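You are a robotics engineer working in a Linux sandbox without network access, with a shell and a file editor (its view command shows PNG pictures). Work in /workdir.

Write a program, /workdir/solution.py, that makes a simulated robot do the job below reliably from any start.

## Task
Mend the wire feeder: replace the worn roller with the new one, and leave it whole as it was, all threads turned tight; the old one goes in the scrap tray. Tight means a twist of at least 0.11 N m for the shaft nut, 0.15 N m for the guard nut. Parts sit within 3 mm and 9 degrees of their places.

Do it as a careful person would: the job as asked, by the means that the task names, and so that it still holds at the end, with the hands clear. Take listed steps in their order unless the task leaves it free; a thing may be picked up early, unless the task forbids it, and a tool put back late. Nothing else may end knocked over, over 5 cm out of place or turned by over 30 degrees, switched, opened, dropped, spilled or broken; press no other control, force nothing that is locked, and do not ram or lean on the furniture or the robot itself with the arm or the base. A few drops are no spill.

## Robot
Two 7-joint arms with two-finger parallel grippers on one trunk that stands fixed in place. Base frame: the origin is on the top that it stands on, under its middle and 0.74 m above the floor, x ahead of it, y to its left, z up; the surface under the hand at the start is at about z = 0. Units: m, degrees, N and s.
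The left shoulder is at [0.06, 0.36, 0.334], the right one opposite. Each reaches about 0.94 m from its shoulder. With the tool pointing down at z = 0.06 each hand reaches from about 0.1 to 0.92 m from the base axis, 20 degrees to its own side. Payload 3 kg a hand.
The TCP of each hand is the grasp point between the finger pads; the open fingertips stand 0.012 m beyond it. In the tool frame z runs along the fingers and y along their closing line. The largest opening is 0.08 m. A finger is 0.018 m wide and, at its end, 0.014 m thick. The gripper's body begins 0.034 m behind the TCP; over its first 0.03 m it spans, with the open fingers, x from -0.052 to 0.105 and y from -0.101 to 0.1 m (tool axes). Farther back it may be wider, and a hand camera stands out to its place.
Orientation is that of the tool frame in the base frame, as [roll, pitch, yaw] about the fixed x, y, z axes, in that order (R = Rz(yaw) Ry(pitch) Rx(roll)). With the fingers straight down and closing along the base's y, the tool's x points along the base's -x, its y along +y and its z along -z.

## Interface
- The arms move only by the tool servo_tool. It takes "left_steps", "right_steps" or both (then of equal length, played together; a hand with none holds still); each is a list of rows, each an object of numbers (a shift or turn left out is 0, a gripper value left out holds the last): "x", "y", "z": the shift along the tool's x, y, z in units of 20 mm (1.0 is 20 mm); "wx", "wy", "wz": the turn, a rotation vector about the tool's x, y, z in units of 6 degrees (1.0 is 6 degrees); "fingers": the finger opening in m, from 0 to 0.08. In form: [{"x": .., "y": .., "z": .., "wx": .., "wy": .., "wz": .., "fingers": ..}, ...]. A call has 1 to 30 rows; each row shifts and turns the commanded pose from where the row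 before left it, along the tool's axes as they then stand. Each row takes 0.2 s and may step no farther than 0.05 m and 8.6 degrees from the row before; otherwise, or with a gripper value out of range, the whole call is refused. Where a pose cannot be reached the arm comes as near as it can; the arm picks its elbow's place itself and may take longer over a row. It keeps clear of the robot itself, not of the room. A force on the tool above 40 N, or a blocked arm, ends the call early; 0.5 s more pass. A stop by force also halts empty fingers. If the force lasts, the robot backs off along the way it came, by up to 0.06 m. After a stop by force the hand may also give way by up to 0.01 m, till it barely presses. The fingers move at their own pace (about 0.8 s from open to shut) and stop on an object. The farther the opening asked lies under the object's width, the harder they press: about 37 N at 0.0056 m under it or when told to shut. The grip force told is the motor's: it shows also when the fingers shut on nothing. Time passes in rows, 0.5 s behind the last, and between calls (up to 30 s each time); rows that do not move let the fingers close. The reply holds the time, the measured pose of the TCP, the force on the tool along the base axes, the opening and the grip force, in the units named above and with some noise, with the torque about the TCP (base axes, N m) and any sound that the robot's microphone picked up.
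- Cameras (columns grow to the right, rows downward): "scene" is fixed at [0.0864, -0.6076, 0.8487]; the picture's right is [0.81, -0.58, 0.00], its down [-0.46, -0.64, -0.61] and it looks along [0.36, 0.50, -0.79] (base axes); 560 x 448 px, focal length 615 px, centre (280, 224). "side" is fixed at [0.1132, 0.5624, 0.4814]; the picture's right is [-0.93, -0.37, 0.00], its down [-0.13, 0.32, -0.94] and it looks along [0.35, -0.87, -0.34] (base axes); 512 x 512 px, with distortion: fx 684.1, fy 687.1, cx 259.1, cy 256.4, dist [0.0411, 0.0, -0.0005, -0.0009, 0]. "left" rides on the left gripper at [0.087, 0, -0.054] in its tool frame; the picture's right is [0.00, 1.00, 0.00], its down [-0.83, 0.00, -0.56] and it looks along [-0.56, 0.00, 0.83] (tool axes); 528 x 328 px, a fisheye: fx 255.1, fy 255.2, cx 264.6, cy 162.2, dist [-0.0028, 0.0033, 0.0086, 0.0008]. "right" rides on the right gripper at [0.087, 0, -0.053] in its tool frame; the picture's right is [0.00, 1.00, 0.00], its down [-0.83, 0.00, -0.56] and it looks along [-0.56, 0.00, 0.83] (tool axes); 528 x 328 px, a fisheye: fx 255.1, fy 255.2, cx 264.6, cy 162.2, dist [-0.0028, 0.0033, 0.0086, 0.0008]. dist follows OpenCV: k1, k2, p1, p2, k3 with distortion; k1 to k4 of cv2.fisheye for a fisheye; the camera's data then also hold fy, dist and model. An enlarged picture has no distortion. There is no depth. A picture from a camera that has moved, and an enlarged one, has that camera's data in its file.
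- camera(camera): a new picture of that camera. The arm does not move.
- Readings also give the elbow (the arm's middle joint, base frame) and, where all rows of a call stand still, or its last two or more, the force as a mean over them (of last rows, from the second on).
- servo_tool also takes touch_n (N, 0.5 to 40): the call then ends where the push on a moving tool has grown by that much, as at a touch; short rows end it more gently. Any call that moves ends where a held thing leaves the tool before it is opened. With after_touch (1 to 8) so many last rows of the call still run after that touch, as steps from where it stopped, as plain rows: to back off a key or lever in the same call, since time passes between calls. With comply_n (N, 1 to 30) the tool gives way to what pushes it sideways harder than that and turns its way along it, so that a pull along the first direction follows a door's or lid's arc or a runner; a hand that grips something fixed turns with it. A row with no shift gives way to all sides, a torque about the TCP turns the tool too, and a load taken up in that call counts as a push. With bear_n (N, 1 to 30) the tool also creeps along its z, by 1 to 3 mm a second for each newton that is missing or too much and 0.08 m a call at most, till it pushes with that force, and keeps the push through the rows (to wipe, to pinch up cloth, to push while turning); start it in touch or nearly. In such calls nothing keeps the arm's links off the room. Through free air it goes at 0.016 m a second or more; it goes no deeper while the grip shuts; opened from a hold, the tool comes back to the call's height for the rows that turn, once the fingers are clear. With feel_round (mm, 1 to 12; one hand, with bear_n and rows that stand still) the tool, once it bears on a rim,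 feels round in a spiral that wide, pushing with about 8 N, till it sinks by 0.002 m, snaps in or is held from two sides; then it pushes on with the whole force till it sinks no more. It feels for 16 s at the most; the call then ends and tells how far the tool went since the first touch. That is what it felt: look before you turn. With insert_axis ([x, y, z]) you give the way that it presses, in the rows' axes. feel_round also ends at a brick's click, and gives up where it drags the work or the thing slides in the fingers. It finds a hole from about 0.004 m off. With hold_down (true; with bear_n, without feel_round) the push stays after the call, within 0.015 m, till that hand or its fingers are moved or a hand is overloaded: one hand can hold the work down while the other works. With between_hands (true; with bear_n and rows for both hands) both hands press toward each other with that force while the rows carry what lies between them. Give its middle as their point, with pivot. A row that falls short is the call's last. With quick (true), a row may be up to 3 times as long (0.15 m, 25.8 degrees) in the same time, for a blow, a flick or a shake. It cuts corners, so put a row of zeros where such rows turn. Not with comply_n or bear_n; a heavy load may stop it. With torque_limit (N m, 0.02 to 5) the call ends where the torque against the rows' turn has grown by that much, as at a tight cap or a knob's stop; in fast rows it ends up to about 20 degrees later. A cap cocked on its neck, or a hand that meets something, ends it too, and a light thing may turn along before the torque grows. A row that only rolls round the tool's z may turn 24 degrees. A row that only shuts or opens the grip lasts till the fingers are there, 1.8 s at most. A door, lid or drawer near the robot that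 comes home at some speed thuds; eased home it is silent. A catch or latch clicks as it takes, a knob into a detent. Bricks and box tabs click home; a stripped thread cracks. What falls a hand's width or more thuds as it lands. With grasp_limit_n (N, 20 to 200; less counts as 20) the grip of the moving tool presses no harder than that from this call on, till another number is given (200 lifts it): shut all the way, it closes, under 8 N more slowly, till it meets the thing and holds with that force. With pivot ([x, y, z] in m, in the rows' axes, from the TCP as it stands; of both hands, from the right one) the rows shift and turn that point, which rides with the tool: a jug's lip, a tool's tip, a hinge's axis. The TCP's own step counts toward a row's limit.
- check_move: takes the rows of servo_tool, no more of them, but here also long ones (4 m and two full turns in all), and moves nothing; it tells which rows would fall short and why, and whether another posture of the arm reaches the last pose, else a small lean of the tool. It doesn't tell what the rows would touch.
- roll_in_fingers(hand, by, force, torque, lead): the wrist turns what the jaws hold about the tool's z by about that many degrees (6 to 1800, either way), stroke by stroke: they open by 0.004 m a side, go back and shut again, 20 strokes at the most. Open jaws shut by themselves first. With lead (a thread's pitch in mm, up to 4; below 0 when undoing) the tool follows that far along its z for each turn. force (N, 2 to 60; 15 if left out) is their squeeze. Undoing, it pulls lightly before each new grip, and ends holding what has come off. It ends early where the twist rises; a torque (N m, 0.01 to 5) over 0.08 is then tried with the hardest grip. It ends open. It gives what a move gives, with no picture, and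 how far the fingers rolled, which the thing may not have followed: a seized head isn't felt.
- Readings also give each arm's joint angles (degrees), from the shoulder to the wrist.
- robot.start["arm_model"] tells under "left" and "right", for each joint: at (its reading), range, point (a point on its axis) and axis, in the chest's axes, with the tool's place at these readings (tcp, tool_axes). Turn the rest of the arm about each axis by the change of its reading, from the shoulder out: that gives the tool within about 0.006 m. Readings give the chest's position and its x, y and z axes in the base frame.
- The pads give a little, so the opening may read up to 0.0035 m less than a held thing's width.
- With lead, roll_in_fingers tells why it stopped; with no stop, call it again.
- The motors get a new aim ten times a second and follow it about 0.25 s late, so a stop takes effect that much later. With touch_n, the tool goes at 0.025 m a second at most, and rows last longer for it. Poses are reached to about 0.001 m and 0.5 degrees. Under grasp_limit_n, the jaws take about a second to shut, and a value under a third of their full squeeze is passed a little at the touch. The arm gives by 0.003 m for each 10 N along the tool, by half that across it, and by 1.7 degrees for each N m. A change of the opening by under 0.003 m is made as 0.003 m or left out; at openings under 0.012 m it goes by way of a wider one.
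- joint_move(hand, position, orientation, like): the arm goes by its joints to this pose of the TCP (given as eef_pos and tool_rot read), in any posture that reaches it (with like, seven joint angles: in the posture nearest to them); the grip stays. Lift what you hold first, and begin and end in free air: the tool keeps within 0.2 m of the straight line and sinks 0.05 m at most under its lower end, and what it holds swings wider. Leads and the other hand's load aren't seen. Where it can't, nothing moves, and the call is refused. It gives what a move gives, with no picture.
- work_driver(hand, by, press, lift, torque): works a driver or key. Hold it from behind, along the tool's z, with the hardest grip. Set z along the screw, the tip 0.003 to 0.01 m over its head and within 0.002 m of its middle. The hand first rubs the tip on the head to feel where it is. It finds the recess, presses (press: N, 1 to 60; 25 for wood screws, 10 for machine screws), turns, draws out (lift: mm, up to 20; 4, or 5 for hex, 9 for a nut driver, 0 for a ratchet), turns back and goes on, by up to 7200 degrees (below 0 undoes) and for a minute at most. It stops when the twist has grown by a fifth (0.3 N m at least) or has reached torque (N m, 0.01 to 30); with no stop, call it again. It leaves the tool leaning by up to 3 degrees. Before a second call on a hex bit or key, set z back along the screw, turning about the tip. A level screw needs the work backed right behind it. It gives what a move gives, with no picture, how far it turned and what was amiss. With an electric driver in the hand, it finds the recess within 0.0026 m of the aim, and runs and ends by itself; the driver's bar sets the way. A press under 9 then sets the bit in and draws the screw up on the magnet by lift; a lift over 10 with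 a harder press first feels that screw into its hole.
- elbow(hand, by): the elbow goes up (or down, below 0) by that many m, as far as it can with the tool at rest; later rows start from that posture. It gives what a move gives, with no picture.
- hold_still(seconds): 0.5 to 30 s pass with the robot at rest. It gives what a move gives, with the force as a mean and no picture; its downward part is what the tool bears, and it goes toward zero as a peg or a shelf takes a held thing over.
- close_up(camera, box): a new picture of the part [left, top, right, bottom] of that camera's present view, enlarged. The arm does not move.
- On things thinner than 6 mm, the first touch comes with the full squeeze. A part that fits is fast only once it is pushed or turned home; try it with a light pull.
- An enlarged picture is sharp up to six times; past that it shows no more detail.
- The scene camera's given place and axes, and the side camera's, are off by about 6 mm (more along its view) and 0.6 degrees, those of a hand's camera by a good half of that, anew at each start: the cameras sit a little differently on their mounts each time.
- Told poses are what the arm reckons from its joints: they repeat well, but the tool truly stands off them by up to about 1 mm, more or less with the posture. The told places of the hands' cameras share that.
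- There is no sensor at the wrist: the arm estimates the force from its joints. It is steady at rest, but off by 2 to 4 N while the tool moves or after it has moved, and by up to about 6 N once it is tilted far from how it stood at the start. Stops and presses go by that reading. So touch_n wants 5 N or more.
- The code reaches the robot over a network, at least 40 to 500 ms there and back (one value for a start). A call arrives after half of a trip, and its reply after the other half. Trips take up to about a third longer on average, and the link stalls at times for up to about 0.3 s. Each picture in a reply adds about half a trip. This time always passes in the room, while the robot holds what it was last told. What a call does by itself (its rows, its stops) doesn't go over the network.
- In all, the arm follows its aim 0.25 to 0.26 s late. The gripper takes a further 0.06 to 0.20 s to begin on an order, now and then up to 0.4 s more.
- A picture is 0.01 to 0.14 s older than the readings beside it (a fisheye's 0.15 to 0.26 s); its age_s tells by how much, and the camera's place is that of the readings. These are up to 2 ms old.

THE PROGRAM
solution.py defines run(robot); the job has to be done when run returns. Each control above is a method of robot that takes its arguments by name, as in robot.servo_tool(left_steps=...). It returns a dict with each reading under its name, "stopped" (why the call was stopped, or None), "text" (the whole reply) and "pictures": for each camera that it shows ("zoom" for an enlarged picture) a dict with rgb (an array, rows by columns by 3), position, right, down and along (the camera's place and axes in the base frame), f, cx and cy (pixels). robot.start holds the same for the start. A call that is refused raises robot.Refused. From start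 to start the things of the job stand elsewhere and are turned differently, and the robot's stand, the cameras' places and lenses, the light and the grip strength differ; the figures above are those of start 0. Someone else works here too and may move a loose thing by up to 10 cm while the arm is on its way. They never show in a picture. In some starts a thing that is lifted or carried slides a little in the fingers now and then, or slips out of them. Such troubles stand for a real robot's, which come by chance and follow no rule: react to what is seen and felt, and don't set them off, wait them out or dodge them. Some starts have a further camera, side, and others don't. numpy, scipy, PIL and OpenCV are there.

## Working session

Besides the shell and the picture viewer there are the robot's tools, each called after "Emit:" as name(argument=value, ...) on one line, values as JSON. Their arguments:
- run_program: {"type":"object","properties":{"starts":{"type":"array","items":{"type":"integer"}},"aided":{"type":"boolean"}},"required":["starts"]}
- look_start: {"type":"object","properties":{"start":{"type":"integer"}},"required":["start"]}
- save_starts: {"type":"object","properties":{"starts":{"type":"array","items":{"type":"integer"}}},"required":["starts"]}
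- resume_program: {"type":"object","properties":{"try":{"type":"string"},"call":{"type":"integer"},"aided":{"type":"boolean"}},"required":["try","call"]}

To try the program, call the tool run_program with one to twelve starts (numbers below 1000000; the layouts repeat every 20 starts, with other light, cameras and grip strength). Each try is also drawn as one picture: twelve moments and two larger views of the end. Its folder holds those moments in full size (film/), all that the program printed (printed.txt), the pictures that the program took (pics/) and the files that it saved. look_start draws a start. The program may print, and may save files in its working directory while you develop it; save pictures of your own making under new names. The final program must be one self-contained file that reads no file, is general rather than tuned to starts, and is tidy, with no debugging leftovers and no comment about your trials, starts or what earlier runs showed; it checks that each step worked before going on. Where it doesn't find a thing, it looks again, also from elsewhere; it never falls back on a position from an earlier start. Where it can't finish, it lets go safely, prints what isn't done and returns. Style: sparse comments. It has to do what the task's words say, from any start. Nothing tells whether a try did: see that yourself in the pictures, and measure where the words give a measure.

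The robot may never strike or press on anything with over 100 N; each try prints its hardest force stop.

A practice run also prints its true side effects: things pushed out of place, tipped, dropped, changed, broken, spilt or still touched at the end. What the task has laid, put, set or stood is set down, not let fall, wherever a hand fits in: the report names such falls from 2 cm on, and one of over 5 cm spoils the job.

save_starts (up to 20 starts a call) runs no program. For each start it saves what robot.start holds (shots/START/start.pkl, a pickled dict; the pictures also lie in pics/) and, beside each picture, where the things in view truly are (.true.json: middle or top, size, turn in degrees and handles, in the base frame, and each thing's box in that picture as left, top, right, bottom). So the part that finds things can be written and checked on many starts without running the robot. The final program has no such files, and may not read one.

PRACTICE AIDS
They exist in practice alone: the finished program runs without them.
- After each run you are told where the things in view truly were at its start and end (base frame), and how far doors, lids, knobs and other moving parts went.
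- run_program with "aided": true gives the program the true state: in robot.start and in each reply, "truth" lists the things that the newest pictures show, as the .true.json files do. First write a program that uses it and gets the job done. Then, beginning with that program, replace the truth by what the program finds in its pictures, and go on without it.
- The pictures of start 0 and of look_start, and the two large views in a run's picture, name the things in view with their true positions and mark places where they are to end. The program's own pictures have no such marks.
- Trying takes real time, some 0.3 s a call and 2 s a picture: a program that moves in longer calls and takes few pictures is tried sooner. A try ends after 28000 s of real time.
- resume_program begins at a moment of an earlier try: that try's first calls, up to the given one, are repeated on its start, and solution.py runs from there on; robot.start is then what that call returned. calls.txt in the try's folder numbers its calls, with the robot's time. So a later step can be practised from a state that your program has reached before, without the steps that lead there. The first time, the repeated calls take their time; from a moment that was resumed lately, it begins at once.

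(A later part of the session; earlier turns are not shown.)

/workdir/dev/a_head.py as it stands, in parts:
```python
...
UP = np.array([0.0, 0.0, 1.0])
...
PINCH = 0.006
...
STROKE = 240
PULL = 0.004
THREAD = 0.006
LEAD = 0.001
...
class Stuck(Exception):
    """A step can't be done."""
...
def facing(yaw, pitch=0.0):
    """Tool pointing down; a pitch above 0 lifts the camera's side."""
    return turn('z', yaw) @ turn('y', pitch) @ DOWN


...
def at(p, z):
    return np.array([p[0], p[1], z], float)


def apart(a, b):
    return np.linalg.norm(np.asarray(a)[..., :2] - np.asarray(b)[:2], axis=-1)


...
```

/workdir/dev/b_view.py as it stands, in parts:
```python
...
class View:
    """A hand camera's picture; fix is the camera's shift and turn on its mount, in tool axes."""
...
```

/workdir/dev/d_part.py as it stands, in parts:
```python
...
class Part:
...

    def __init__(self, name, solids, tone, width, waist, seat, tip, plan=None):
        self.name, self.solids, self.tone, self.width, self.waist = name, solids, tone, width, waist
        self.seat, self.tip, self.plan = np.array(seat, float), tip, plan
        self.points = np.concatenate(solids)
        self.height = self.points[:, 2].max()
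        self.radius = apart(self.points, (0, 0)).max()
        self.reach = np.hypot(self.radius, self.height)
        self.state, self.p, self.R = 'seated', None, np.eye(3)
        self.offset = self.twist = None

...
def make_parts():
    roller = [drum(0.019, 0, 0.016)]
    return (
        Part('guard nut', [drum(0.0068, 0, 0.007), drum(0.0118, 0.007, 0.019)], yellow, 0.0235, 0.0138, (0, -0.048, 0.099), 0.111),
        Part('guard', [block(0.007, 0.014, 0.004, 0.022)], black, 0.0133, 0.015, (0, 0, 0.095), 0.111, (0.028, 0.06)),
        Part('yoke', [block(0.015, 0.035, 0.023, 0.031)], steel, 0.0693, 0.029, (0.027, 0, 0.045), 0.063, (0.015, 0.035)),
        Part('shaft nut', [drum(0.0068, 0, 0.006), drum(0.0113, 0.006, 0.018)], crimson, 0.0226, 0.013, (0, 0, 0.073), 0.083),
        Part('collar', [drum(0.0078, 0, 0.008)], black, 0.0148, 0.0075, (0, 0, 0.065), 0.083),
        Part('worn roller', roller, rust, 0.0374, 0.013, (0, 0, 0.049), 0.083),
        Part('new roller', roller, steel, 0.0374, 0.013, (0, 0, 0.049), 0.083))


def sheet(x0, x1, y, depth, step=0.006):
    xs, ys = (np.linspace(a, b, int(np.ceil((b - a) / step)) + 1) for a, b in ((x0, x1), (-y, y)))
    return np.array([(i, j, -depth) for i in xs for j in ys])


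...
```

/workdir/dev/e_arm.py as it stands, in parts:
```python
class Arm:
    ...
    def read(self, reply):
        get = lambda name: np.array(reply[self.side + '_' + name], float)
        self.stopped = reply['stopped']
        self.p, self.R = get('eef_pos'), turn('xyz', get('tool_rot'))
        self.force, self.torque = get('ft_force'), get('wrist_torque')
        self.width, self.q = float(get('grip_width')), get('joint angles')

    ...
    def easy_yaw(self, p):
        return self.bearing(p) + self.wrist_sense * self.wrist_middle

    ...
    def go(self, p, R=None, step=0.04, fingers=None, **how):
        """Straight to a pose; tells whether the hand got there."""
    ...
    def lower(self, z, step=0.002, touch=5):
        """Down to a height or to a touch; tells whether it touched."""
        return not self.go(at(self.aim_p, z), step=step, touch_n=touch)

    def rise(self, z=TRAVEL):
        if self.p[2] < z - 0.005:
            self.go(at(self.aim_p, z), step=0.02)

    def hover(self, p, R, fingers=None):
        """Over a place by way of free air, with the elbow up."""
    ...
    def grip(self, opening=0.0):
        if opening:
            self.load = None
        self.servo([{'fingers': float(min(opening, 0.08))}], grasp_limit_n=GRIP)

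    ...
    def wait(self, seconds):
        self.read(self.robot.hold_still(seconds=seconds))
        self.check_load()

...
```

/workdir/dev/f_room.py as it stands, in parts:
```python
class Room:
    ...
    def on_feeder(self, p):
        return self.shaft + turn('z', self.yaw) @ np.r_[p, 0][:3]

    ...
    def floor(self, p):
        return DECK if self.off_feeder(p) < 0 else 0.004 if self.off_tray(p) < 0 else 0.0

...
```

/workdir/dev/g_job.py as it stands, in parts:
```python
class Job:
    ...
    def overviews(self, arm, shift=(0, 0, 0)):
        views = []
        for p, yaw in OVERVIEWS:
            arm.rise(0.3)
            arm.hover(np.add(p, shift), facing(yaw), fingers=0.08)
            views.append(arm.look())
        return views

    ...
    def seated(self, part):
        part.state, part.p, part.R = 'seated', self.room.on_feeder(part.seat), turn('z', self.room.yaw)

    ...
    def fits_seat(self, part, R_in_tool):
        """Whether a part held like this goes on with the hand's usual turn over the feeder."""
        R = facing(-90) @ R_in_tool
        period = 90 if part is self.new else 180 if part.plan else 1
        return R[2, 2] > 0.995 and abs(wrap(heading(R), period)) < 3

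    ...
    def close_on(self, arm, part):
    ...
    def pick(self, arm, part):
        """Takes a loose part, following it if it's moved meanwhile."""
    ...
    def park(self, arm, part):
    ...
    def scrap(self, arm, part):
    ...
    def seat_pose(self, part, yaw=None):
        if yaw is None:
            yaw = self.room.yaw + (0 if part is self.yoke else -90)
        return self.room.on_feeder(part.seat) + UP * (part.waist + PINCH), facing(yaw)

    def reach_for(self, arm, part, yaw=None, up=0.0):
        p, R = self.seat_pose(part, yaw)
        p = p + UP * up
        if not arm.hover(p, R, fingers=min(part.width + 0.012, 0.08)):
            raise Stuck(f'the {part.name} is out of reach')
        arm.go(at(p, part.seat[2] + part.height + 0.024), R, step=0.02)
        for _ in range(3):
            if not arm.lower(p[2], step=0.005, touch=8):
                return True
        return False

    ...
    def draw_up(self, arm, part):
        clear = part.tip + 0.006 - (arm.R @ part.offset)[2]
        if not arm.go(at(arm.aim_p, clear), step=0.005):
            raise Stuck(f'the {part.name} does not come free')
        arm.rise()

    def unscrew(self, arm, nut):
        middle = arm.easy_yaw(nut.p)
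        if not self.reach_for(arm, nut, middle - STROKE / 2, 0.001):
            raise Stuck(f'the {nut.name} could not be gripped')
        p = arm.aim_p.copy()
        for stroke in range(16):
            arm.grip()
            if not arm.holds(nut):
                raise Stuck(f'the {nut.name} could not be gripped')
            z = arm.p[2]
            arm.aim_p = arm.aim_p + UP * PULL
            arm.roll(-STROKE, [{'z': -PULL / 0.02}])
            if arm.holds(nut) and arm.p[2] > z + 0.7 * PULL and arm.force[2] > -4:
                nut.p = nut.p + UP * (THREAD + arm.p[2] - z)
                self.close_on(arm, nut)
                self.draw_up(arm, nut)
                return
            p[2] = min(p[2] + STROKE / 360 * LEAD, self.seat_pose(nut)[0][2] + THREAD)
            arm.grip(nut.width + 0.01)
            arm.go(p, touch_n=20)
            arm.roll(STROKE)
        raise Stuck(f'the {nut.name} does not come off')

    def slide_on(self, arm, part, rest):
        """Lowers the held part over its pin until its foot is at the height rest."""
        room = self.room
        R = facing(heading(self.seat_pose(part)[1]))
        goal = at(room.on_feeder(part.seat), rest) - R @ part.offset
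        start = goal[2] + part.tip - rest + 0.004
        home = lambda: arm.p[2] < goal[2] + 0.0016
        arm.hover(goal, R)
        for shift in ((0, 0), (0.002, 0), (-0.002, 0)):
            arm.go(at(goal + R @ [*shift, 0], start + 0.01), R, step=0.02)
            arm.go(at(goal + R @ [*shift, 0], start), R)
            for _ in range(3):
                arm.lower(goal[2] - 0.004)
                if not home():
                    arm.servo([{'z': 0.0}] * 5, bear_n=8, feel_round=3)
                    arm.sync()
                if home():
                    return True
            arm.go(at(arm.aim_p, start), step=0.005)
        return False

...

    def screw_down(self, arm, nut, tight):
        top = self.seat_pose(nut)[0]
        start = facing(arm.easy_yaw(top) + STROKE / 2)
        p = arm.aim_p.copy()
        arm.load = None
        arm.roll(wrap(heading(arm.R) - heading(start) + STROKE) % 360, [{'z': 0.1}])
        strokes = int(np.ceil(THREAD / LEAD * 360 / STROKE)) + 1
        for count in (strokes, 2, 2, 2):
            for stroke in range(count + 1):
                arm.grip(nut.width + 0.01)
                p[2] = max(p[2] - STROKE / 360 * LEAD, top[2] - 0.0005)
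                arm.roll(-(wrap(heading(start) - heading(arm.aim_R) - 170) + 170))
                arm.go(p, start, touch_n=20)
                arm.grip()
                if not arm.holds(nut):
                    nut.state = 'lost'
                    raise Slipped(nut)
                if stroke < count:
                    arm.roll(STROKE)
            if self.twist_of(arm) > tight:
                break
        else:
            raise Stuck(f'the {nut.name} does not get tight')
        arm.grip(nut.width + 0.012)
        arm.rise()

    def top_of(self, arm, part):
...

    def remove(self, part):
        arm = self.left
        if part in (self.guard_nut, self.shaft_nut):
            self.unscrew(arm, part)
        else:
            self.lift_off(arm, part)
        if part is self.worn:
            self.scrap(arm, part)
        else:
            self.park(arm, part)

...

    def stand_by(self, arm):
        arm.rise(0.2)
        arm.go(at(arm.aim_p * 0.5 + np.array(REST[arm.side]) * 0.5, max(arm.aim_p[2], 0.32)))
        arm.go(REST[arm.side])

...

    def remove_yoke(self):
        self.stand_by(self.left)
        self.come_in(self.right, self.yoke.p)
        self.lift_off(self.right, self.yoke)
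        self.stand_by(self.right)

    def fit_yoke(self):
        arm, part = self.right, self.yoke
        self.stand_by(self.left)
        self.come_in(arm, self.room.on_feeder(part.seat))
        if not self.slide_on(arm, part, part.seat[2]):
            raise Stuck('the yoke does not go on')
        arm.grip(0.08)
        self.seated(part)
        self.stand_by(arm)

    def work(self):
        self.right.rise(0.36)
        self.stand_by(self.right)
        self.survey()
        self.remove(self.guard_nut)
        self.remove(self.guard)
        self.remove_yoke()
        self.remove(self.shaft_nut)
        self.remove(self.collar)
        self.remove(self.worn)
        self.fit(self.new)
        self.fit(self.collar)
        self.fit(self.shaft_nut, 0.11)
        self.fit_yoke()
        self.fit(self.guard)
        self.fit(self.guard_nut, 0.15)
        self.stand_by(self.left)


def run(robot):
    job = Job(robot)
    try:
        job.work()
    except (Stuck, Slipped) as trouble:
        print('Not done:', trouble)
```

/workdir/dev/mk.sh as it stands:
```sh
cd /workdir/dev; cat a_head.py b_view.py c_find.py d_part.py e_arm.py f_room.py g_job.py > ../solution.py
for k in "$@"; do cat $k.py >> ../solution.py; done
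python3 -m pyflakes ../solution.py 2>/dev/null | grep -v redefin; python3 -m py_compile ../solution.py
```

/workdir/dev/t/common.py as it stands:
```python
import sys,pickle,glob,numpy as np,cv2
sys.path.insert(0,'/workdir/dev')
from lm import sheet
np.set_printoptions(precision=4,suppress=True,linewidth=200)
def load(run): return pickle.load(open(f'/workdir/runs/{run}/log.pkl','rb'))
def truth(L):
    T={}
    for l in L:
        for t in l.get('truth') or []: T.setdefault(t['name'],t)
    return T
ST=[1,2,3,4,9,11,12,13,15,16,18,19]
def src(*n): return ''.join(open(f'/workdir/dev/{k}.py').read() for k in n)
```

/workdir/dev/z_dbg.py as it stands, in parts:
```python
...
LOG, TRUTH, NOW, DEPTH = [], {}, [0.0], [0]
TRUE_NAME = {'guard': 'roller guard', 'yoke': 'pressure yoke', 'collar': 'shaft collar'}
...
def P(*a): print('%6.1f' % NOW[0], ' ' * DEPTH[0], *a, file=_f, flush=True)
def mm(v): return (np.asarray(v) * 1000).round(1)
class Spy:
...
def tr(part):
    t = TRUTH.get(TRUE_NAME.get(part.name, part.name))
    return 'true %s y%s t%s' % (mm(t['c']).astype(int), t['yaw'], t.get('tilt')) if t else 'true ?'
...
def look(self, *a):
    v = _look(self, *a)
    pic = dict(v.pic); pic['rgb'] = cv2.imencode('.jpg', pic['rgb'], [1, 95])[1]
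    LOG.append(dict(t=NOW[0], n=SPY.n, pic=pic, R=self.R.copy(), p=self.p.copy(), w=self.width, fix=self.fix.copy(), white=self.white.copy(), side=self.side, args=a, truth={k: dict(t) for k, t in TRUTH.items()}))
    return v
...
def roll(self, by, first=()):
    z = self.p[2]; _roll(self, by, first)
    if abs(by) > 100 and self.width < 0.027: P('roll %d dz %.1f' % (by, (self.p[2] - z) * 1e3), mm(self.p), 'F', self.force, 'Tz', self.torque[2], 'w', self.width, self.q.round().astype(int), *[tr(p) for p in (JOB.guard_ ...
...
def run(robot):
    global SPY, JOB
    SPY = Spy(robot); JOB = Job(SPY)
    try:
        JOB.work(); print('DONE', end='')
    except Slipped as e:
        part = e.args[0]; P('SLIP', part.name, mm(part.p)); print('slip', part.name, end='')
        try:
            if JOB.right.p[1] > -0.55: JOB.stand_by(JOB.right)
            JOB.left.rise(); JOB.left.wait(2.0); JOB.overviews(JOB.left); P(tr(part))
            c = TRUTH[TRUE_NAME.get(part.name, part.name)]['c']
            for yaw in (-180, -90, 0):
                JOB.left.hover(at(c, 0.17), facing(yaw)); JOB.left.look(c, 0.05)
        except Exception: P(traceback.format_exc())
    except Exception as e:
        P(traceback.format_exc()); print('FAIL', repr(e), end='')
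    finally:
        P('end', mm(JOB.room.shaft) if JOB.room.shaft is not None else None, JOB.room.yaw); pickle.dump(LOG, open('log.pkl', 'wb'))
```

```bash
cd /workdir && cut -c1-230 runs/025_start4/log.txt; tail -8 runs/025_start5/log.txt | cut -c1-230
```

```text
  27.9  measure_feeder -> True
  27.9  > search L new roller [3] #20
  36.6   inspect L new roller [ 450.5 -154.5    0. ] 0.0200 -> False
  40.4   inspect L new roller [ 471.5 -204.     0. ] 0.0200 -> True | est [ 468.5 -202.8    0. ] 81 true [ 468 -202    8] y-10.0 t0
  40.4  > remove guard nut #28
  40.4   > unscrew L guard nut #28
  47.6    lower 0.1198 -> False | tcp [ 368.  -178.3  119.8] F [-2.6 -0.4  3.8] w 0.0357
  51.8    roll -240 dz 0.6 [ 367.7 -178.   120.4] F [-1.  -3.4 -4.7] Tz 0.06 w 0.0241 [ 87  32 -28 111  22  42  61] true [ 368 -178  109] y150.0 t0
  60.7    roll -240 dz 0.8 [ 367.6 -177.9  121.4] F [-2.2 -1.5 -5.8] Tz -0.13 w 0.0241 [ 86  32 -27 111  22  42  62] true [ 368 -178  110] y31.0 t0
  70.0    roll -240 dz 0.8 [ 367.6 -177.9  121.8] F [-2.1 -1.2 -5.4] Tz -0.06 w 0.0241 [ 85  32 -26 111  21  42  62] true [ 368 -178  111] y-89.0 t0
  79.0    roll -240 dz 0.9 [ 367.8 -177.8  123. ] F [-3.1 -4.1 -6.6] Tz -0.02 w 0.0241 [ 85  31 -26 111  20  42  62] true [ 368 -178  111] y152.0 t0
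  88.3    roll -240 dz 0.6 [ 367.6 -177.8  123.3] F [-3.3 -2.8 -6.8] Tz -0.1 w 0.0241 [ 84  31 -25 111  20  42  63] true [ 368 -178  112] y32.0 t0
  97.5    roll -240 dz 0.8 [ 367.8 -178.1  124.3] F [-3.1 -2.7 -6.5] Tz -0.09 w 0.0241 [ 82  31 -23 111  18  41  64] true [ 368 -178  113] y-87.0 t0
 107.1    roll -240 dz 0.8 [ 367.5 -178.1  125.4] F [-3.  -3.2 -5. ] Tz -0.05 w 0.0241 [ 81  30 -22 111  17  42  64] true [ 368 -178  113] y154.0 t0
 116.2    roll -240 dz 0.6 [ 367.4 -177.9  125.2] F [-2.9 -2.2 -5.1] Tz 0.06 w 0.0241 [ 81  30 -21 112  16  41  64] true [ 368 -178  114] y35.0 t0
 125.5    roll -240 dz 5.7 [ 369.5 -178.   130.4] F [-0.4  1.2  1.3] Tz -0.07 w 0.0241 [ 79  29 -20 111  15  42  65] true [ 370 -178  120] y-84.0 t0
 126.3    close_on L guard nut -> True | tcp [ 368.6 -177.8  129.2] F [-0.2  0.5  1.1] w 0.0241 | est [ 368.4 -178.2  110.7] 0 true [ 369 -177  118] y-85.0 t0
 128.4    draw_up L guard nut -> None | tcp [ 368.2 -177.4  169.2] F [-0.9  0.6  2.1] w 0.0241 | est [ 368.4 -178.2  110.7] 0 true [ 369 -177  159] y-85.0 t0
 128.4   > park L guard nut #76
 128.4    choose L [24] guard nut 4 -> ([ 258.3 -130.1   18.5] y-30/p0 0.0355)
 136.1     lower 0.0125 -> True | tcp [ 258.  -131.2   20.5] F [-0.6  0.2  2.2] w 0.0241
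 137.4     lower 0.0125 -> True | tcp [ 258.  -130.8   20.5] F [-1.2  0.2  2.1] w 0.0241
 138.9     lower 0.0125 -> True | tcp [ 258.1 -131.1   20.5] F [-1.1  0.1  1.7] w 0.0241
 142.2    set_down L guard nut ([ 258.3 -130.1   18.5] y-30/p0 0.0355) -> True | tcp [ 257.8 -130.7  169.9] F [-1.2 -0.5  1.6] w 0.036 | est [ 257.9 -131.     0. ] -44 true [ 259 -131   10] y-129.0 t0
 142.2  > remove guard #84
 147.3   lower 0.1160 -> False | tcp [ 368.6 -130.2  115.9] F [-1.4  0.1  2.3] w 0.025
 148.6   close_on L guard -> True | tcp [ 368.5 -130.2  116. ] F [-1.3  0.1  2.5] w 0.0133 | est [ 368.3 -130.2   95. ] 0 true [ 369 -130  106] y-90.0 t0
 151.2   draw_up L guard -> None | tcp [ 368.3 -129.6  170.4] F [-1.1 -0.8  0.2] w 0.0133 | est [ 368.3 -130.2   95. ] 0 true [ 368 -129  160] y-90.0 t0
 151.2   > park L guard #90
 151.2    choose L [2] guard 4 -> None
 151.2    choose L [2] guard 4 -> None
 151.2    choose L [2] guard 4 -> None
 151.2    choose L [2] guard 4 -> None
 151.2    choose L [2] guard 4 -> None
 151.2    choose L [2] guard 4 -> ([226. -58.  21.] y0/p0 0.0253)
 160.4     lower 0.0150 -> True | tcp [226.  -59.1  21.3] F [-0.9  0.7  4.1] w 0.0133
 163.7    set_down L guard ([226. -58.  21.] y0/p0 0.0253) -> True | tcp [225.9 -58.2 169.9] F [-1.8 -0.7  1.9] w 0.0254 | est [226.  -59.1   0. ] 90 true [226 -59  11] y0.0 t0
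 163.7  > remove_yoke #96
 175.5   lower 0.0800 -> False | tcp [ 395.6 -129.9   80. ] F [ 0.   0.1 -1.2] w 0.08
 177.3   close_on R yoke -> True | tcp [ 395.6 -130.    80.1] F [ 0.1  0.2 -1.2] w 0.0694 | est [ 395.3 -130.1   45. ] 0 true [ 395 -130   60] y-90.0 t0
 179.4       #106 servo_tool STOP stopped in row 5 (right hand): the held thing left the tool; the commanded pose is now the measured one
 179.4  SLIP yoke [ 394.9 -129.8   69. ]
 199.9  true [ 395 -130   60] y-90.0 t0
 209.2  swing_to [ 395. -130.  170.] y-90/p0 -> True | tcp [ 394.7 -130.1  170. ] F [-1.   0.9  1.6] w 0.08
 214.8  end [ 368.3 -130.2    0. ] 0.09263222348340965
 167.8   swing_to [ 394.2 -129.7  170. ] y0/p0 -> True | tcp [ 394.2 -129.8  169.4] F [-1.1  1.6  1.9] w 0.08
 170.7   lower 0.0800 -> False | tcp [ 394.3 -129.4   80. ] F [-2.   1.9  1.9] w 0.08
 172.2   close_on R yoke -> True | tcp [ 394.3 -129.4   80.1] F [-2.2  2.1  1.9] w 0.0695 | est [ 394.2 -129.7   45. ] 0 true [ 395 -129   60] y-90.0 t0
 174.2       #108 servo_tool STOP stopped in row 5 (right hand): the held thing left the tool; the commanded pose is now the measured one
 174.2  SLIP yoke [ 394.3 -129.9   69.4]
 195.3  true [ 395 -130   60] y-90.0 t0
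 204.0  swing_to [ 395. -130.  170.] y-90/p0 -> True | tcp [ 395.1 -130.1  169.9] F [ 0.5 -1.3 -1.1] w 0.08
 209.2  end [ 367.2 -129.8    0. ] 0.07557298446781335
```

```bash
cd /workdir && python3 - <<'E'
s=open('dev/g_job.py').read()
a=s.index('    def unscrew('); b=s.index('    def slide_on(')
s=s[:a]+'''    def unscrew(self, arm, nut):
        if not self.reach_for(arm, nut, arm.easy_yaw(nut.p) - STROKE / 2):
            raise Stuck(f'the {nut.name} could not be gripped')
        p = arm.aim_p.copy()
        for _ in range(16):
            if not self.close_on(arm, nut):
                raise Stuck(f'the {nut.name} could not be gripped')
            z = arm.p[2]
            arm.aim_p = arm.aim_p + UP * PULL
            arm.roll(-STROKE, [{'z': -PULL / 0.02}])
            if arm.p[2] > z + 0.7 * PULL and arm.force[2] > -4:
                self.draw_up(arm, nut)
                return
            nut.state, nut.p[2] = 'seated', min(nut.p[2] + STROKE / 360 * LEAD, nut.seat[2] + THREAD)
            arm.grip(nut.width + 0.01)
            arm.go(at(p, nut.p[2] + nut.waist + PINCH), touch_n=20)
            arm.roll(STROKE)
        raise Stuck(f'the {nut.name} does not come off')

'''+s[b:]
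s=s.replace('''    def reach_for(self, arm, part, yaw=None, up=0.0):
        p, R = self.seat_pose(part, yaw)
        p = p + UP * up
''','''    def reach_for(self, arm, part, yaw=None):
        p, R = self.seat_pose(part, yaw)
        p[2] += part.p[2] - part.seat[2]
''').replace("arm.go(at(p, part.seat[2] + part.height + 0.024), R, step=0.02)","arm.go(at(p, part.p[2] + part.height + 0.024), R, step=0.02)")
a=s.index('    def remove(self'); b=s.index('    def stand_by(')
s=s[:a]+'''    def persist(self, step, part):
        """Does a step, and goes on with it from where the part lands if it slips."""
        for _ in range(6):
            try:
                return step(part)
            except Slipped:
                self.recover(part)
        raise Stuck(f'the {part.name} keeps slipping')

    def remove(self, part):
        arm = self.left
        if part.state == 'seated':
            (self.unscrew if part.tight else self.lift_off)(arm, part)
        elif part is self.worn or self.room.floor(part.p) > 0:
            self.pick(arm, part)
        if part is self.worn:
            self.scrap(arm, part)
        elif arm.load:
            self.park(arm, part)

    def fit(self, part):
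        arm = self.left
        for _ in range(5):
            if part.state == 'seated':
                self.reach_for(arm, part)
                break
            self.pick(arm, part)
            if self.fits_seat(part, part.twist) and self.slide_on(arm, part):
                break
            self.park(arm, part)
        else:
            raise Stuck(f'the {part.name} does not go on')
        if part.tight:
            self.screw_down(arm, part)
            if abs(self.top_of(arm, part) - part.seat[2] - part.height) > 0.002:
                raise Stuck(f'the {part.name} is not home')
        else:
            arm.grip(part.width + 0.01)
            arm.rise()
        self.seated(part)

'''+s[b:]
s=s.replace('''    def slide_on(self, arm, part, rest):
        """Lowers the held part over its pin until its foot is at the height rest."""
        room = self.room
''','''    def slide_on(self, arm, part):
        """Lowers the held part over its pin, down to its seat or to the start of its thread."""
        room, rest = self.room, part.seat[2] + (THREAD if part.tight else 0.0)
''').replace("def screw_down(self, arm, nut, tight):","def screw_down(self, arm, nut):").replace("> tight:","> nut.tight:")
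s=s.replace("def remove_yoke(self):","def remove_yoke(self, part):").replace('''    def fit_yoke(self):
        arm, part = self.right, self.yoke
''','''    def fit_yoke(self, part):
        arm = self.right
        if part.state == 'seated':
            return
''').replace("self.slide_on(arm, part, part.seat[2])","self.slide_on(arm, part)")
a=s.index("        self.remove(self.guard_nut)"); b=s.index("        self.stand_by(self.left)\n\n\ndef run")
s=s[:a]+'''        for part in (self.guard_nut, self.guard, self.yoke, self.shaft_nut, self.collar, self.worn):
            self.persist(self.remove_yoke if part is self.yoke else self.remove, part)
        for part in (self.new, self.collar, self.shaft_nut, self.yoke, self.guard, self.guard_nut):
            self.persist(self.fit_yoke if part is self.yoke else self.fit, part)
'''+s[b:]
open('dev/g_job.py','w').write(s)
s=open('dev/d_part.py').read()
s=s.replace("tip, plan=None):","tip, plan=None, tight=None):").replace("self.seat, self.tip, self.plan = np.array(seat, float), tip, plan","self.seat, self.tip, self.plan, self.tight = np.array(seat, float), tip, plan, tight")
s=s.replace("(0, -0.048, 0.099), 0.111)","(0, -0.048, 0.099), 0.111, tight=0.15)").replace("(0, 0, 0.073), 0.083)","(0, 0, 0.073), 0.083, tight=0.11)")
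open('dev/d_part.py','w').write(s)
s=open('dev/z_dbg.py').read()
a=s.index("    except Slipped as e:"); b=s.index("    except Exception as e:")
s=s[:a]+s[b:]
s=s.replace("def run(robot):",'''def recover(self, part):
    P('SLIP', part.name, mm(part.p)); print('slip', part.name, end='; ')
    if part is self.yoke: self.stand_by(self.right)
    self.left.rise(); self.left.wait(2.0); self.overviews(self.left); P(tr(part))
    t = TRUTH[TRUE_NAME.get(part.name, part.name)]; c = t['c']
    for yaw in (-180, -90, 0):
        self.left.hover(at(c, 0.17), facing(yaw)); self.left.look(c, 0.05)
    seat = self.room.on_feeder(part.seat); up = t['foot_top_z'][0] - seat[2]
    P('LANDED', part.name, tr(part), 'from seat', mm(c - seat))
    if apart(c, seat) < 0.003 and t['tilt'] < 5 and up < 0.008: self.seated(part); part.p[2] += up
    elif t['tilt'] < 5 and c[2] < 0.02: part.state = 'lost'
    else: raise Stuck('odd landing')
Job.recover = recover
def run(robot):''')
open('dev/z_dbg.py','w').write(s)
E
bash dev/mk.sh z_dbg
```

```text
(no output)
```

Emit:
run_program(starts=[1,2,4,9,12,15], aided=true)

```text
start 1: the program ran to its end; ended at 209 s after 129 calls; force stops 0; side effects: none; picture: runs/026_start1/film.png
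truly, at the start (base frame, m): new roller middle [0.208, -0.195, 0.008], turned -112.0 degrees; shaft collar middle [0.318, -0.23, 0.069], turned -90.0 degrees; pressure yoke middle [0.345, -0.23, 0.06], turned -90.0 degrees; roller guard middle [0.318, -0.23, 0.106], turned -90.0 degrees; shaft nut middle [0.318, -0.23, 0.082], turned -90.0 degrees; guard nut middle [0.318, -0.278, 0.109], turned -90.0 degrees; worn roller middle [0.318, -0.23, 0.057], turned -90.0 degrees; scrap top [0.273, -0.419, 0.004], turned -93.0 degrees; feeder leaflet middle [0.58, -0.18, 0.133], turned -94.0 degrees; spool nut middle [0.33, -0.1, 0.098], turned -90.0 degrees; wire spool middle [0.33, -0.1, 0.068], turned -90.0 degrees; scrap tray middle [0.273, -0.419, 0.015], turned -93.0 degrees; centre disc middle [0.425, 0.17, 0.014], turned 90.0 degrees; petal holder middle [0.425, 0.255, 0.019], turned -90.0 degrees
truly, at the end (base frame, m): new roller middle [0.208, -0.195, 0.008], turned -112.0 degrees; shaft collar middle [0.318, -0.23, 0.069], turned -90.0 degrees; pressure yoke middle [0.344, -0.23, 0.067], turned -90.0 degrees; roller guard middle [0.177, -0.098, 0.011], turned 0.0 degrees; shaft nut middle [0.318, -0.23, 0.082], turned -90.0 degrees; guard nut middle [0.274, 0.013, 0.01], turned 51.0 degrees; worn roller middle [0.318, -0.23, 0.057], turned -90.0 degrees; scrap top [0.273, -0.419, 0.004], turned -93.0 degrees; spool nut middle [0.33, -0.1, 0.098], turned -90.0 degrees; wire spool middle [0.33, -0.1, 0.068], turned -90.0 degrees; feeder leaflet middle [0.58, -0.18, 0.133], turned -94.0 degrees; scrap tray middle [0.273, -0.419, 0.015], turned -93.0 degrees; stem sleeve middle [0.215, 0.16, 0.028], turned 90.0 degrees; centre disc middle [0.425, 0.17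, 0.014], turned 90.0 degrees
slip yoke; FAIL Stuck('odd landing')

start 2: the program ran to its end; ended at 309 s after 158 calls; force stops 0; side effects: none; picture: runs/026_start2/film.png
truly, at the start (base frame, m): new roller middle [0.257, -0.205, 0.008], turned -129.0 degrees; shaft collar middle [0.368, -0.23, 0.069], turned -90.0 degrees; pressure yoke middle [0.395, -0.23, 0.06], turned -90.0 degrees; roller guard middle [0.368, -0.23, 0.106], turned -90.0 degrees; shaft nut middle [0.368, -0.23, 0.082], turned -90.0 degrees; guard nut middle [0.368, -0.278, 0.109], turned -90.0 degrees; worn roller middle [0.368, -0.23, 0.057], turned -90.0 degrees; scrap top [0.247, -0.44, 0.004], turned 167.0 degrees; spool nut middle [0.38, -0.1, 0.098], turned -90.0 degrees; wire spool middle [0.38, -0.1, 0.068], turned -90.0 degrees; feeder leaflet middle [0.603, -0.194, 0.133], turned -91.0 degrees; scrap tray middle [0.247, -0.44, 0.015], turned 167.0 degrees; centre disc middle [0.475, 0.17, 0.014], turned 90.0 degrees
truly, at the end (base frame, m): new roller middle [0.257, -0.205, 0.008], turned -129.0 degrees; shaft collar middle [0.368, -0.23, 0.069], turned -90.0 degrees; pressure yoke middle [0.394, -0.23, 0.066], turned -90.0 degrees; roller guard middle [0.258, 0.006, 0.011], turned -90.0 degrees; shaft nut middle [0.368, -0.23, 0.082], turned -90.0 degrees; guard nut middle [0.258, -0.13, 0.01], turned -119.0 degrees; worn roller middle [0.368, -0.23, 0.057], turned -90.0 degrees; scrap top [0.247, -0.44, 0.004], turned 167.0 degrees; spool nut middle [0.38, -0.1, 0.098], turned -90.0 degrees; wire spool middle [0.38, -0.1, 0.068], turned -90.0 degrees; feeder leaflet middle [0.603, -0.194, 0.133], turned -91.0 degrees; scrap tray middle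 [0.247, -0.44, 0.015], turned 167.0 degrees; stem sleeve middle [0.265, 0.16, 0.028], turned 90.0 degrees; centre disc middle [0.475, 0.17, 0.014], turned 90.0 degrees
slip yoke; slip yoke; FAIL Stuck('odd landing')

start 4: the program ran to its end; ended at 694 s after 412 calls; force stops 0; side effects: wf yoke is still touched; picture: runs/026_start4/film.png
truly, at the start (base frame, m): new roller middle [0.468, -0.202, 0.008], turned -10.0 degrees; shaft collar middle [0.368, -0.13, 0.069], turned -90.0 degrees; pressure yoke middle [0.395, -0.13, 0.06], turned -90.0 degrees; roller guard middle [0.368, -0.13, 0.106], turned -90.0 degrees; shaft nut middle [0.368, -0.13, 0.082], turned -90.0 degrees; guard nut middle [0.368, -0.178, 0.109], turned -90.0 degrees; worn roller middle [0.368, -0.13, 0.057], turned -90.0 degrees; scrap top [0.43, -0.354, 0.004], turned -73.0 degrees; feeder leaflet middle [0.639, -0.111, 0.133], turned -91.0 degrees; spool nut middle [0.38, 0.0, 0.098], turned -90.0 degrees; wire spool middle [0.38, 0.0, 0.068], turned -90.0 degrees; scrap tray middle [0.43, -0.354, 0.015], turned -73.0 degrees
truly, at the end (base frame, m): new roller middle [0.468, -0.202, 0.008], turned -10.0 degrees; shaft collar middle [0.37, 0.134, 0.004], turned -90.0 degrees; pressure yoke middle [0.301, -0.62, 0.36], turned -90.0 degrees; roller guard middle [0.226, -0.058, 0.011], turned 0.0 degrees; shaft nut middle [0.259, 0.029, 0.009], turned 87.0 degrees; guard nut middle [0.259, -0.13, 0.01], turned -127.0 degrees; worn roller middle [0.431, -0.354, 0.012], turned 168.0 degrees; scrap top [0.43, -0.354, 0.004], turned -73.0 degrees; feeder leaflet middle [0.639, -0.111, 0.133], turned -91.0 degrees; scrap tray middle [0.43, -0.354,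 0.015], turned -73.0 degrees; spool nut middle [0.38, 0.0, 0.098], turned -90.0 degrees; wire spool middle [0.38, 0.0, 0.068], turned -90.0 degrees
slip yoke; FAIL Stuck('the new roller could not be picked up')

start 9: the program ran to its end; ended at 431 s after 261 calls; force stops 0; side effects: none; picture: runs/026_start9/film.png
truly, at the start (base frame, m): new roller middle [0.299, -0.373, 0.008], turned -8.0 degrees; shaft collar middle [0.368, -0.18, 0.069], turned -90.0 degrees; pressure yoke middle [0.395, -0.18, 0.06], turned -90.0 degrees; roller guard middle [0.368, -0.18, 0.106], turned -90.0 degrees; shaft nut middle [0.368, -0.18, 0.082], turned -90.0 degrees; guard nut middle [0.368, -0.228, 0.109], turned -90.0 degrees; worn roller middle [0.368, -0.18, 0.057], turned -90.0 degrees; scrap top [0.482, -0.386, 0.004], turned -58.0 degrees; spool nut middle [0.38, -0.05, 0.098], turned -90.0 degrees; feeder leaflet middle [0.611, -0.084, 0.133], turned -88.0 degrees; wire spool middle [0.38, -0.05, 0.068], turned -90.0 degrees; scrap tray middle [0.482, -0.386, 0.015], turned -58.0 degrees
truly, at the end (base frame, m): new roller middle [0.299, -0.373, 0.008], turned -8.0 degrees; shaft collar middle [0.368, -0.18, 0.069], turned -90.0 degrees; pressure yoke middle [0.394, -0.18, 0.067], turned -90.0 degrees; roller guard middle [0.251, 0.03, 0.011], turned -90.0 degrees; shaft nut middle [0.368, -0.18, 0.082], turned -90.0 degrees; guard nut middle [0.259, -0.146, 0.01], turned -110.0 degrees; worn roller middle [0.368, -0.18, 0.057], turned -90.0 degrees; scrap top [0.482, -0.386, 0.004], turned -58.0 degrees; spool nut middle [0.38, -0.05, 0.098], turned -90.0 degrees; wire spool middle [0.38, -0.05, 0.068], turned -90.0 degrees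; feeder leaflet middle [0.611, -0.084, 0.133], turned -88.0 degrees; scrap tray middle [0.482, -0.386, 0.015], turned -58.0 degrees; stem sleeve middle [0.265, 0.21, 0.028], turned 90.0 degrees; centre disc middle [0.475, 0.22, 0.014], turned 90.0 degrees
slip yoke; slip yoke; slip yoke; slip yoke; slip yoke; FAIL Stuck('odd landing')

start 12: the program ran to its end; ended at 454 s after 304 calls; force stops 0; side effects: none; picture: runs/026_start12/film.png
truly, at the start (base frame, m): new roller middle [0.435, -0.098, 0.008], turned -123.0 degrees; shaft collar middle [0.318, -0.13, 0.069], turned -90.0 degrees; pressure yoke middle [0.345, -0.13, 0.06], turned -90.0 degrees; roller guard middle [0.318, -0.13, 0.106], turned -90.0 degrees; shaft nut middle [0.318, -0.13, 0.082], turned -90.0 degrees; guard nut middle [0.318, -0.178, 0.109], turned -90.0 degrees; worn roller middle [0.318, -0.13, 0.057], turned -90.0 degrees; scrap top [0.35, -0.344, 0.004], turned -93.0 degrees; feeder leaflet middle [0.588, -0.113, 0.133], turned -89.0 degrees; scrap tray middle [0.35, -0.344, 0.015], turned -93.0 degrees; spool nut middle [0.33, 0.0, 0.098], turned -90.0 degrees; wire spool middle [0.33, 0.0, 0.068], turned -90.0 degrees
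truly, at the end (base frame, m): new roller middle [0.435, -0.098, 0.008], turned -123.0 degrees; shaft collar middle [0.318, -0.13, 0.069], turned -90.0 degrees; pressure yoke middle [0.345, -0.13, 0.06], turned -90.0 degrees; roller guard middle [0.178, -0.043, 0.011], turned 0.0 degrees; shaft nut middle [0.318, -0.13, 0.082], turned -90.0 degrees; guard nut middle [0.21, -0.114, 0.01], turned -127.0 degrees; worn roller middle [0.318, -0.13, 0.057], turned -90.0 degrees; scrap top [0.35, -0.344, 0.004], turned -93.0 degrees; spool nut middle [0.33, 0.0, 0.098], turned -90.0 degrees; wire spool middle [0.33, 0.0, 0.068], turned -90.0 degrees; feeder leaflet middle [0.588, -0.113, 0.133], turned -89.0 degrees; scrap tray middle [0.35, -0.344, 0.015], turned -93.0 degrees; stem sleeve middle [0.215, 0.26, 0.028], turned 90.0 degrees; centre disc middle [0.425, 0.27, 0.014], turned 90.0 degrees
slip yoke; slip yoke; slip yoke; slip yoke; slip yoke; slip yoke; FAIL Stuck('the yoke keeps slipping')

start 15: the program ran to its end; ended at 849 s after 565 calls; force stops 0; side effects: wf yoke is still touched; picture: runs/026_start15/film.png
truly, at the start (base frame, m): new roller middle [0.202, -0.248, 0.008], turned 86.0 degrees; shaft collar middle [0.368, -0.13, 0.069], turned -90.0 degrees; pressure yoke middle [0.395, -0.13, 0.06], turned -90.0 degrees; roller guard middle [0.368, -0.13, 0.106], turned -90.0 degrees; shaft nut middle [0.368, -0.13, 0.082], turned -90.0 degrees; guard nut middle [0.368, -0.178, 0.109], turned -90.0 degrees; worn roller middle [0.368, -0.13, 0.057], turned -90.0 degrees; scrap top [0.317, -0.278, 0.004], turned -123.0 degrees; feeder leaflet middle [0.605, -0.031, 0.133], turned -87.0 degrees; spool nut middle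 [0.38, 0.0, 0.098], turned -90.0 degrees; wire spool middle [0.38, 0.0, 0.068], turned -90.0 degrees; scrap tray middle [0.317, -0.278, 0.015], turned -123.0 degrees; centre disc middle [0.475, 0.27, 0.014], turned 90.0 degrees
truly, at the end (base frame, m): new roller middle [0.202, -0.248, 0.008], turned 86.0 degrees; shaft collar middle [0.371, 0.134, 0.004], turned -91.0 degrees; pressure yoke middle [0.298, -0.62, 0.36], turned -90.0 degrees; roller guard middle [0.226, -0.059, 0.011], turned 0.0 degrees; shaft nut middle [0.258, 0.03, 0.009], turned 74.0 degrees; guard nut middle [0.258, -0.13, 0.01], turned 118.0 degrees; worn roller middle [0.318, -0.278, 0.012], turned -168.0 degrees; scrap top [0.317, -0.278, 0.004], turned -123.0 degrees; scrap tray middle [0.317, -0.278, 0.015], turned -123.0 degrees; spool nut middle [0.38, 0.0, 0.098], turned -90.0 degrees; wire spool middle [0.38, 0.0, 0.068], turned -90.0 degrees
slip yoke; slip yoke; slip yoke; slip yoke; slip yoke; FAIL Stuck('the new roller could not be picked up')
```

```bash
cd /workdir && grep -A8 "> remove_yoke" runs/026_start12/log.txt | cut -c1-200 | head -24; echo; grep -A28 "> fit new" runs/026_start4/log.txt | cut -c1-200; grep -A16 "> fit new" runs/026_start15/log.txt | cut -c1-200
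```

```text
 147.8  > remove_yoke yoke #90
 158.6   swing_to [ 344.8 -130.1  170. ] y-0/p0 -> True | tcp [ 344.7 -130.1  170.2] F [-1.5 -1.3  0.2] w 0.0801
 161.5   lower 0.0800 -> False | tcp [ 345.  -130.9   80.3] F [-1.  -1.  -0.7] w 0.0801
 163.2   close_on R yoke -> True | tcp [ 344.9 -130.6   80.3] F [-0.8 -0.8 -0.8] w 0.0694 | est [ 344.8 -130.1   45. ] -0 true [ 345 -130   60] y-90.0 t0
 164.9       #102 servo_tool STOP stopped in row 5 (right hand): the held thing left the tool; the commanded pose is now the measured one
 164.9  SLIP yoke [ 345.  -129.9   69.3]
 185.2  true [ 345 -130   60] y-90.0 t0
 194.3  swing_to [ 345. -130.  170.] y-90/p0 -> True | tcp [ 344.6 -130.1  170.1] F [-0.4 -1.   0.6] w 0.0798
 199.6  LANDED yoke true [ 345 -130   60] y-90.0 t0 from seat [ 0.2  0.1 15. ]
 199.6  > remove_yoke yoke #126
 210.1   swing_to [ 344.8 -130.1  170. ] y-0/p0 -> True | tcp [ 345.  -130.8  170.3] F [-0.8 -1.3  0.2] w 0.0801
 213.0   lower 0.0800 -> False | tcp [ 344.2 -131.    79.9] F [-1.5 -1.3 -0.5] w 0.0801
 214.7   close_on R yoke -> True | tcp [ 344.2 -130.7   79.9] F [-0.8 -0.8 -0.1] w 0.0694 | est [ 344.8 -130.1   45. ] -0 true [ 345 -130   60] y-90.0 t0
 216.3       #138 servo_tool STOP stopped in row 5 (right hand): the held thing left the tool; the commanded pose is now the measured one
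 216.3  SLIP yoke [ 344.8 -130.2   69.3]
 237.3  true [ 345 -130   60] y-90.0 t0
 250.2  swing_to [ 345. -130.  170.] y0/p0 -> True | tcp [ 344.4 -129.5  170.2] F [ 2.1 -0.9 -1.2] w 0.0798
 251.2  LANDED yoke true [ 345 -130   60] y-90.0 t0 from seat [ 0.2  0.1 15. ]
 251.2  > remove_yoke yoke #162
 261.8   swing_to [ 344.8 -130.1  170. ] y-0/p0 -> True | tcp [ 344.7 -130.2  169.8] F [-0.3 -0.6 -0.6] w 0.0795
 264.5   lower 0.0800 -> False | tcp [ 344.7 -130.8   79.7] F [-0.4 -1.4  1.2] w 0.0795
 266.2   close_on R yoke -> True | tcp [ 344.5 -130.5   79.7] F [ 0.7 -0.7  0.5] w 0.0694 | est [ 344.8 -130.1   45. ] -0 true [ 345 -130   60] y-90.0 t0
 267.9       #174 servo_tool STOP stopped in row 5 (right hand): the held thing left the tool; the commanded pose is now the measured one
 267.9  SLIP yoke [ 345.4 -130.3   68.6]

 400.2  > fit new roller #230
 400.2   > pick L new roller #230
 400.2    choose L [336] new roller -> ([ 468.7 -202.7   19. ] y171/p0 0.0514)
 404.5    inspect L new roller [ 468.7 -202.7    0. ] 0.0120 -> True | est [ 468.5 -202.3    0. ] 81 true [ 468 -202    8] y-10.0 t0
 408.0    inspect L new roller [ 468.5 -202.3    0. ] 0.0120 -> False | est [ 468.5 -202.3    0. ] 81 true [ 468 -202    8] y-10.0 t0
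 413.7    > search L new roller #240
 438.0     inspect L new roller [ 471.5 -204.     0. ] 0.0200 -> True | est [ 468.5 -202.6    0. ] 81 true [ 468 -202    8] y-10.0 t0
 438.0    choose L [336] new roller -> ([ 468.5 -202.6   19. ] y171/p0 0.0514)
 444.2    inspect L new roller [ 468.5 -202.6    0. ] 0.0120 -> True | est [ 468.3 -202.2    0. ] 81 true [ 468 -202    8] y-10.0 t0
 447.5    inspect L new roller [ 468.3 -202.2    0. ] 0.0120 -> False | est [ 468.3 -202.2    0. ] 81 true [ 468 -202    8] y-10.0 t0
 453.2    > search L new roller #264
 477.4     inspect L new roller [ 470.  -202.5    0. ] 0.0200 -> True | est [ 468.8 -202.7    0. ] 81 true [ 468 -202    8] y-10.0 t0
 477.4    choose L [336] new roller -> ([ 468.8 -202.7   19. ] y171/p0 0.0514)
 483.5    inspect L new roller [ 468.8 -202.7    0. ] 0.0120 -> True | est [ 468.4 -202.3    0. ] 81 true [ 468 -202    8] y-10.0 t0
 486.8    inspect L new roller [ 468.4 -202.3    0. ] 0.0120 -> False | est [ 468.4 -202.3    0. ] 81 true [ 468 -202    8] y-10.0 t0
 492.6    > search L new roller #288
 516.2     inspect L new roller [ 470.  -202.5    0. ] 0.0200 -> True | est [ 468.6 -202.9    0. ] 81 true [ 468 -202    8] y-10.0 t0
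 516.2    choose L [336] new roller -> ([ 468.6 -202.9   19. ] y171/p0 0.0514)
 522.4    inspect L new roller [ 468.6 -202.9    0. ] 0.0120 -> True | est [ 468.2 -202.1    0. ] 81 true [ 468 -202    8] y-10.0 t0
 525.8    inspect L new roller [ 468.2 -202.1    0. ] 0.0120 -> False | est [ 468.2 -202.1    0. ] 81 true [ 468 -202    8] y-10.0 t0
 531.5    > search L new roller #312
 546.3     swing_to [330.   0. 330.] y-90/p0 -> True | tcp [330.    0.1 329.9] F [-2.  -0.2  2.7] w 0.0796
 557.9     inspect L new roller [ 470. -204.    0.] 0.0200 -> True | est [ 468.8 -202.4    0. ] 81 true [ 468 -202    8] y-10.0 t0
 557.9    choose L [336] new roller -> ([ 468.8 -202.4   19. ] y171/p0 0.0514)
 564.2    inspect L new roller [ 468.8 -202.4    0. ] 0.0120 -> True | est [ 468.4 -202.4    0. ] 81 true [ 468 -202    8] y-10.0 t0
 567.6    inspect L new roller [ 468.4 -202.4    0. ] 0.0120 -> False | est [ 468.4 -202.4    0. ] 81 true [ 468 -202    8] y-10.0 t0
 573.3    > search L new roller #338
 597.0     inspect L new roller [ 470.  -202.5    0. ] 0.0200 -> True | est [ 468.6 -202.7    0. ] 81 true [ 468 -202    8] y-10.0 t0
 597.0    choose L [336] new roller -> ([ 468.6 -202.7   19. ] y171/p0 0.0514)
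 589.3  > fit new roller #373
 589.3   > pick L new roller #373
 589.3    choose L [336] new roller -> ([ 202.2 -248.    19. ] y-109/p0 0.0514)
 594.4    inspect L new roller [ 202.2 -248.     0. ] 0.0120 -> True | est [ 202.4 -248.2    0. ] 86 true [ 202 -248    8] y86.0 t0
 597.5    inspect L new roller [ 202.4 -248.2    0. ] 0.0120 -> False | est [ 202.4 -248.2    0. ] 86 true [ 202 -248    8] y86.0 t0
 602.9    > search L new roller #383
 609.4     swing_to [ 220. -150.  330.] y0/p0 -> True | tcp [ 219.9 -150.   329.9] F [ 0.   0.5 -0.6] w 0.08
 625.9     inspect L new roller [ 200. -249.    0.] 0.0200 -> True | est [ 202.6 -248.2    0. ] 86 true [ 202 -248    8] y86.0 t0
 625.9    choose L [336] new roller -> ([ 202.6 -248.2   19. ] y-109/p0 0.0514)
 629.7    inspect L new roller [ 202.6 -248.2    0. ] 0.0120 -> True | est [ 202.2 -248.2    0. ] 86 true [ 202 -248    8] y86.0 t0
 632.8    inspect L new roller [ 202.2 -248.2    0. ] 0.0120 -> False | est [ 202.2 -248.2    0. ] 86 true [ 202 -248    8] y86.0 t0
 638.2    > search L new roller #409
 644.6     swing_to [ 220. -150.  330.] y0/p0 -> True | tcp [ 219.8 -150.1  329.3] F [-0.7 -1.  -1.1] w 0.08
 661.4     inspect L new roller [ 201.5 -249.     0. ] 0.0200 -> True | est [ 202.5 -248.     0. ] 86 true [ 202 -248    8] y86.0 t0
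 661.4    choose L [336] new roller -> ([ 202.5 -248.    19. ] y-109/p0 0.0514)
 665.4    inspect L new roller [ 202.5 -248.     0. ] 0.0120 -> True | est [ 202.3 -248.2    0. ] 86 true [ 202 -248    8] y86.0 t0
 668.5    inspect L new roller [ 202.3 -248.2    0. ] 0.0120 -> False | est [ 202.3 -248.2    0. ] 86 true [ 202 -248    8] y86.0 t0
```

```bash
cd /workdir && cat >> dev/t/common.py <<'E'
def rgb_of(l): return cv2.imdecode(l['pic']['rgb'],1)
def view_of(l,View):
    pic=dict(l['pic']); pic['rgb']=rgb_of(l); return View(pic,l['R'],l['w'],l['fix'],l['white'])
def near(L,t): return min(L,key=lambda l:abs(l['t']-t))
E
cat > dev/x_yoke.py <<'E'
def run(robot):
    global SPY, JOB
    SPY = Spy(robot); JOB = Job(SPY); A = JOB.right
    A.grip(0.08)
    for dx, z in ((0.027, 0.080), (0.034, 0.080), (0.020, 0.080), (0.031, 0.076), (0.027, 0.076), (0.034, 0.076)):
        A.go([0.318 + dx, -0.13, z + 0.015], facing(0)); A.lower(z, 0.003, 10); A.grip(); out = []
        for k in range(12):
            A.go(A.aim_p + UP * 0.002, touch_n=30); SPY.camera(camera='right') if k % 4 == 3 else 0
            t = TRUTH['pressure yoke']; out.append('%.0f/%.0f/%d,%d' % (A.p[2] * 1e3, A.force[2], t['c'][2] * 1e3, t['tilt']))
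            if A.width < 0.06: break
        P(dx, z, A.width, out)
        if A.width > 0.06: A.lower(z - 0.003, 0.002, 8); P('down', mm(A.p))
        A.grip(0.08); A.go(at(A.p, 0.11))
    for pitch in (40,):
        R = facing(0, pitch)
E
bash dev/mk.sh z_dbg x_yoke; cd dev/t; python3 - <<'E'
from common import *
L=load('026_start4'); M=load('026_start15'); K=load('026_start1')
sheet([(round(l['t']),rgb_of(l)) for l in (near(L,408),near(M,597.5),K[-3],K[-2],K[-1],load('026_start12')[-3])],'/workdir/m1.png',3,420)
E
```

```text
(no output)
```

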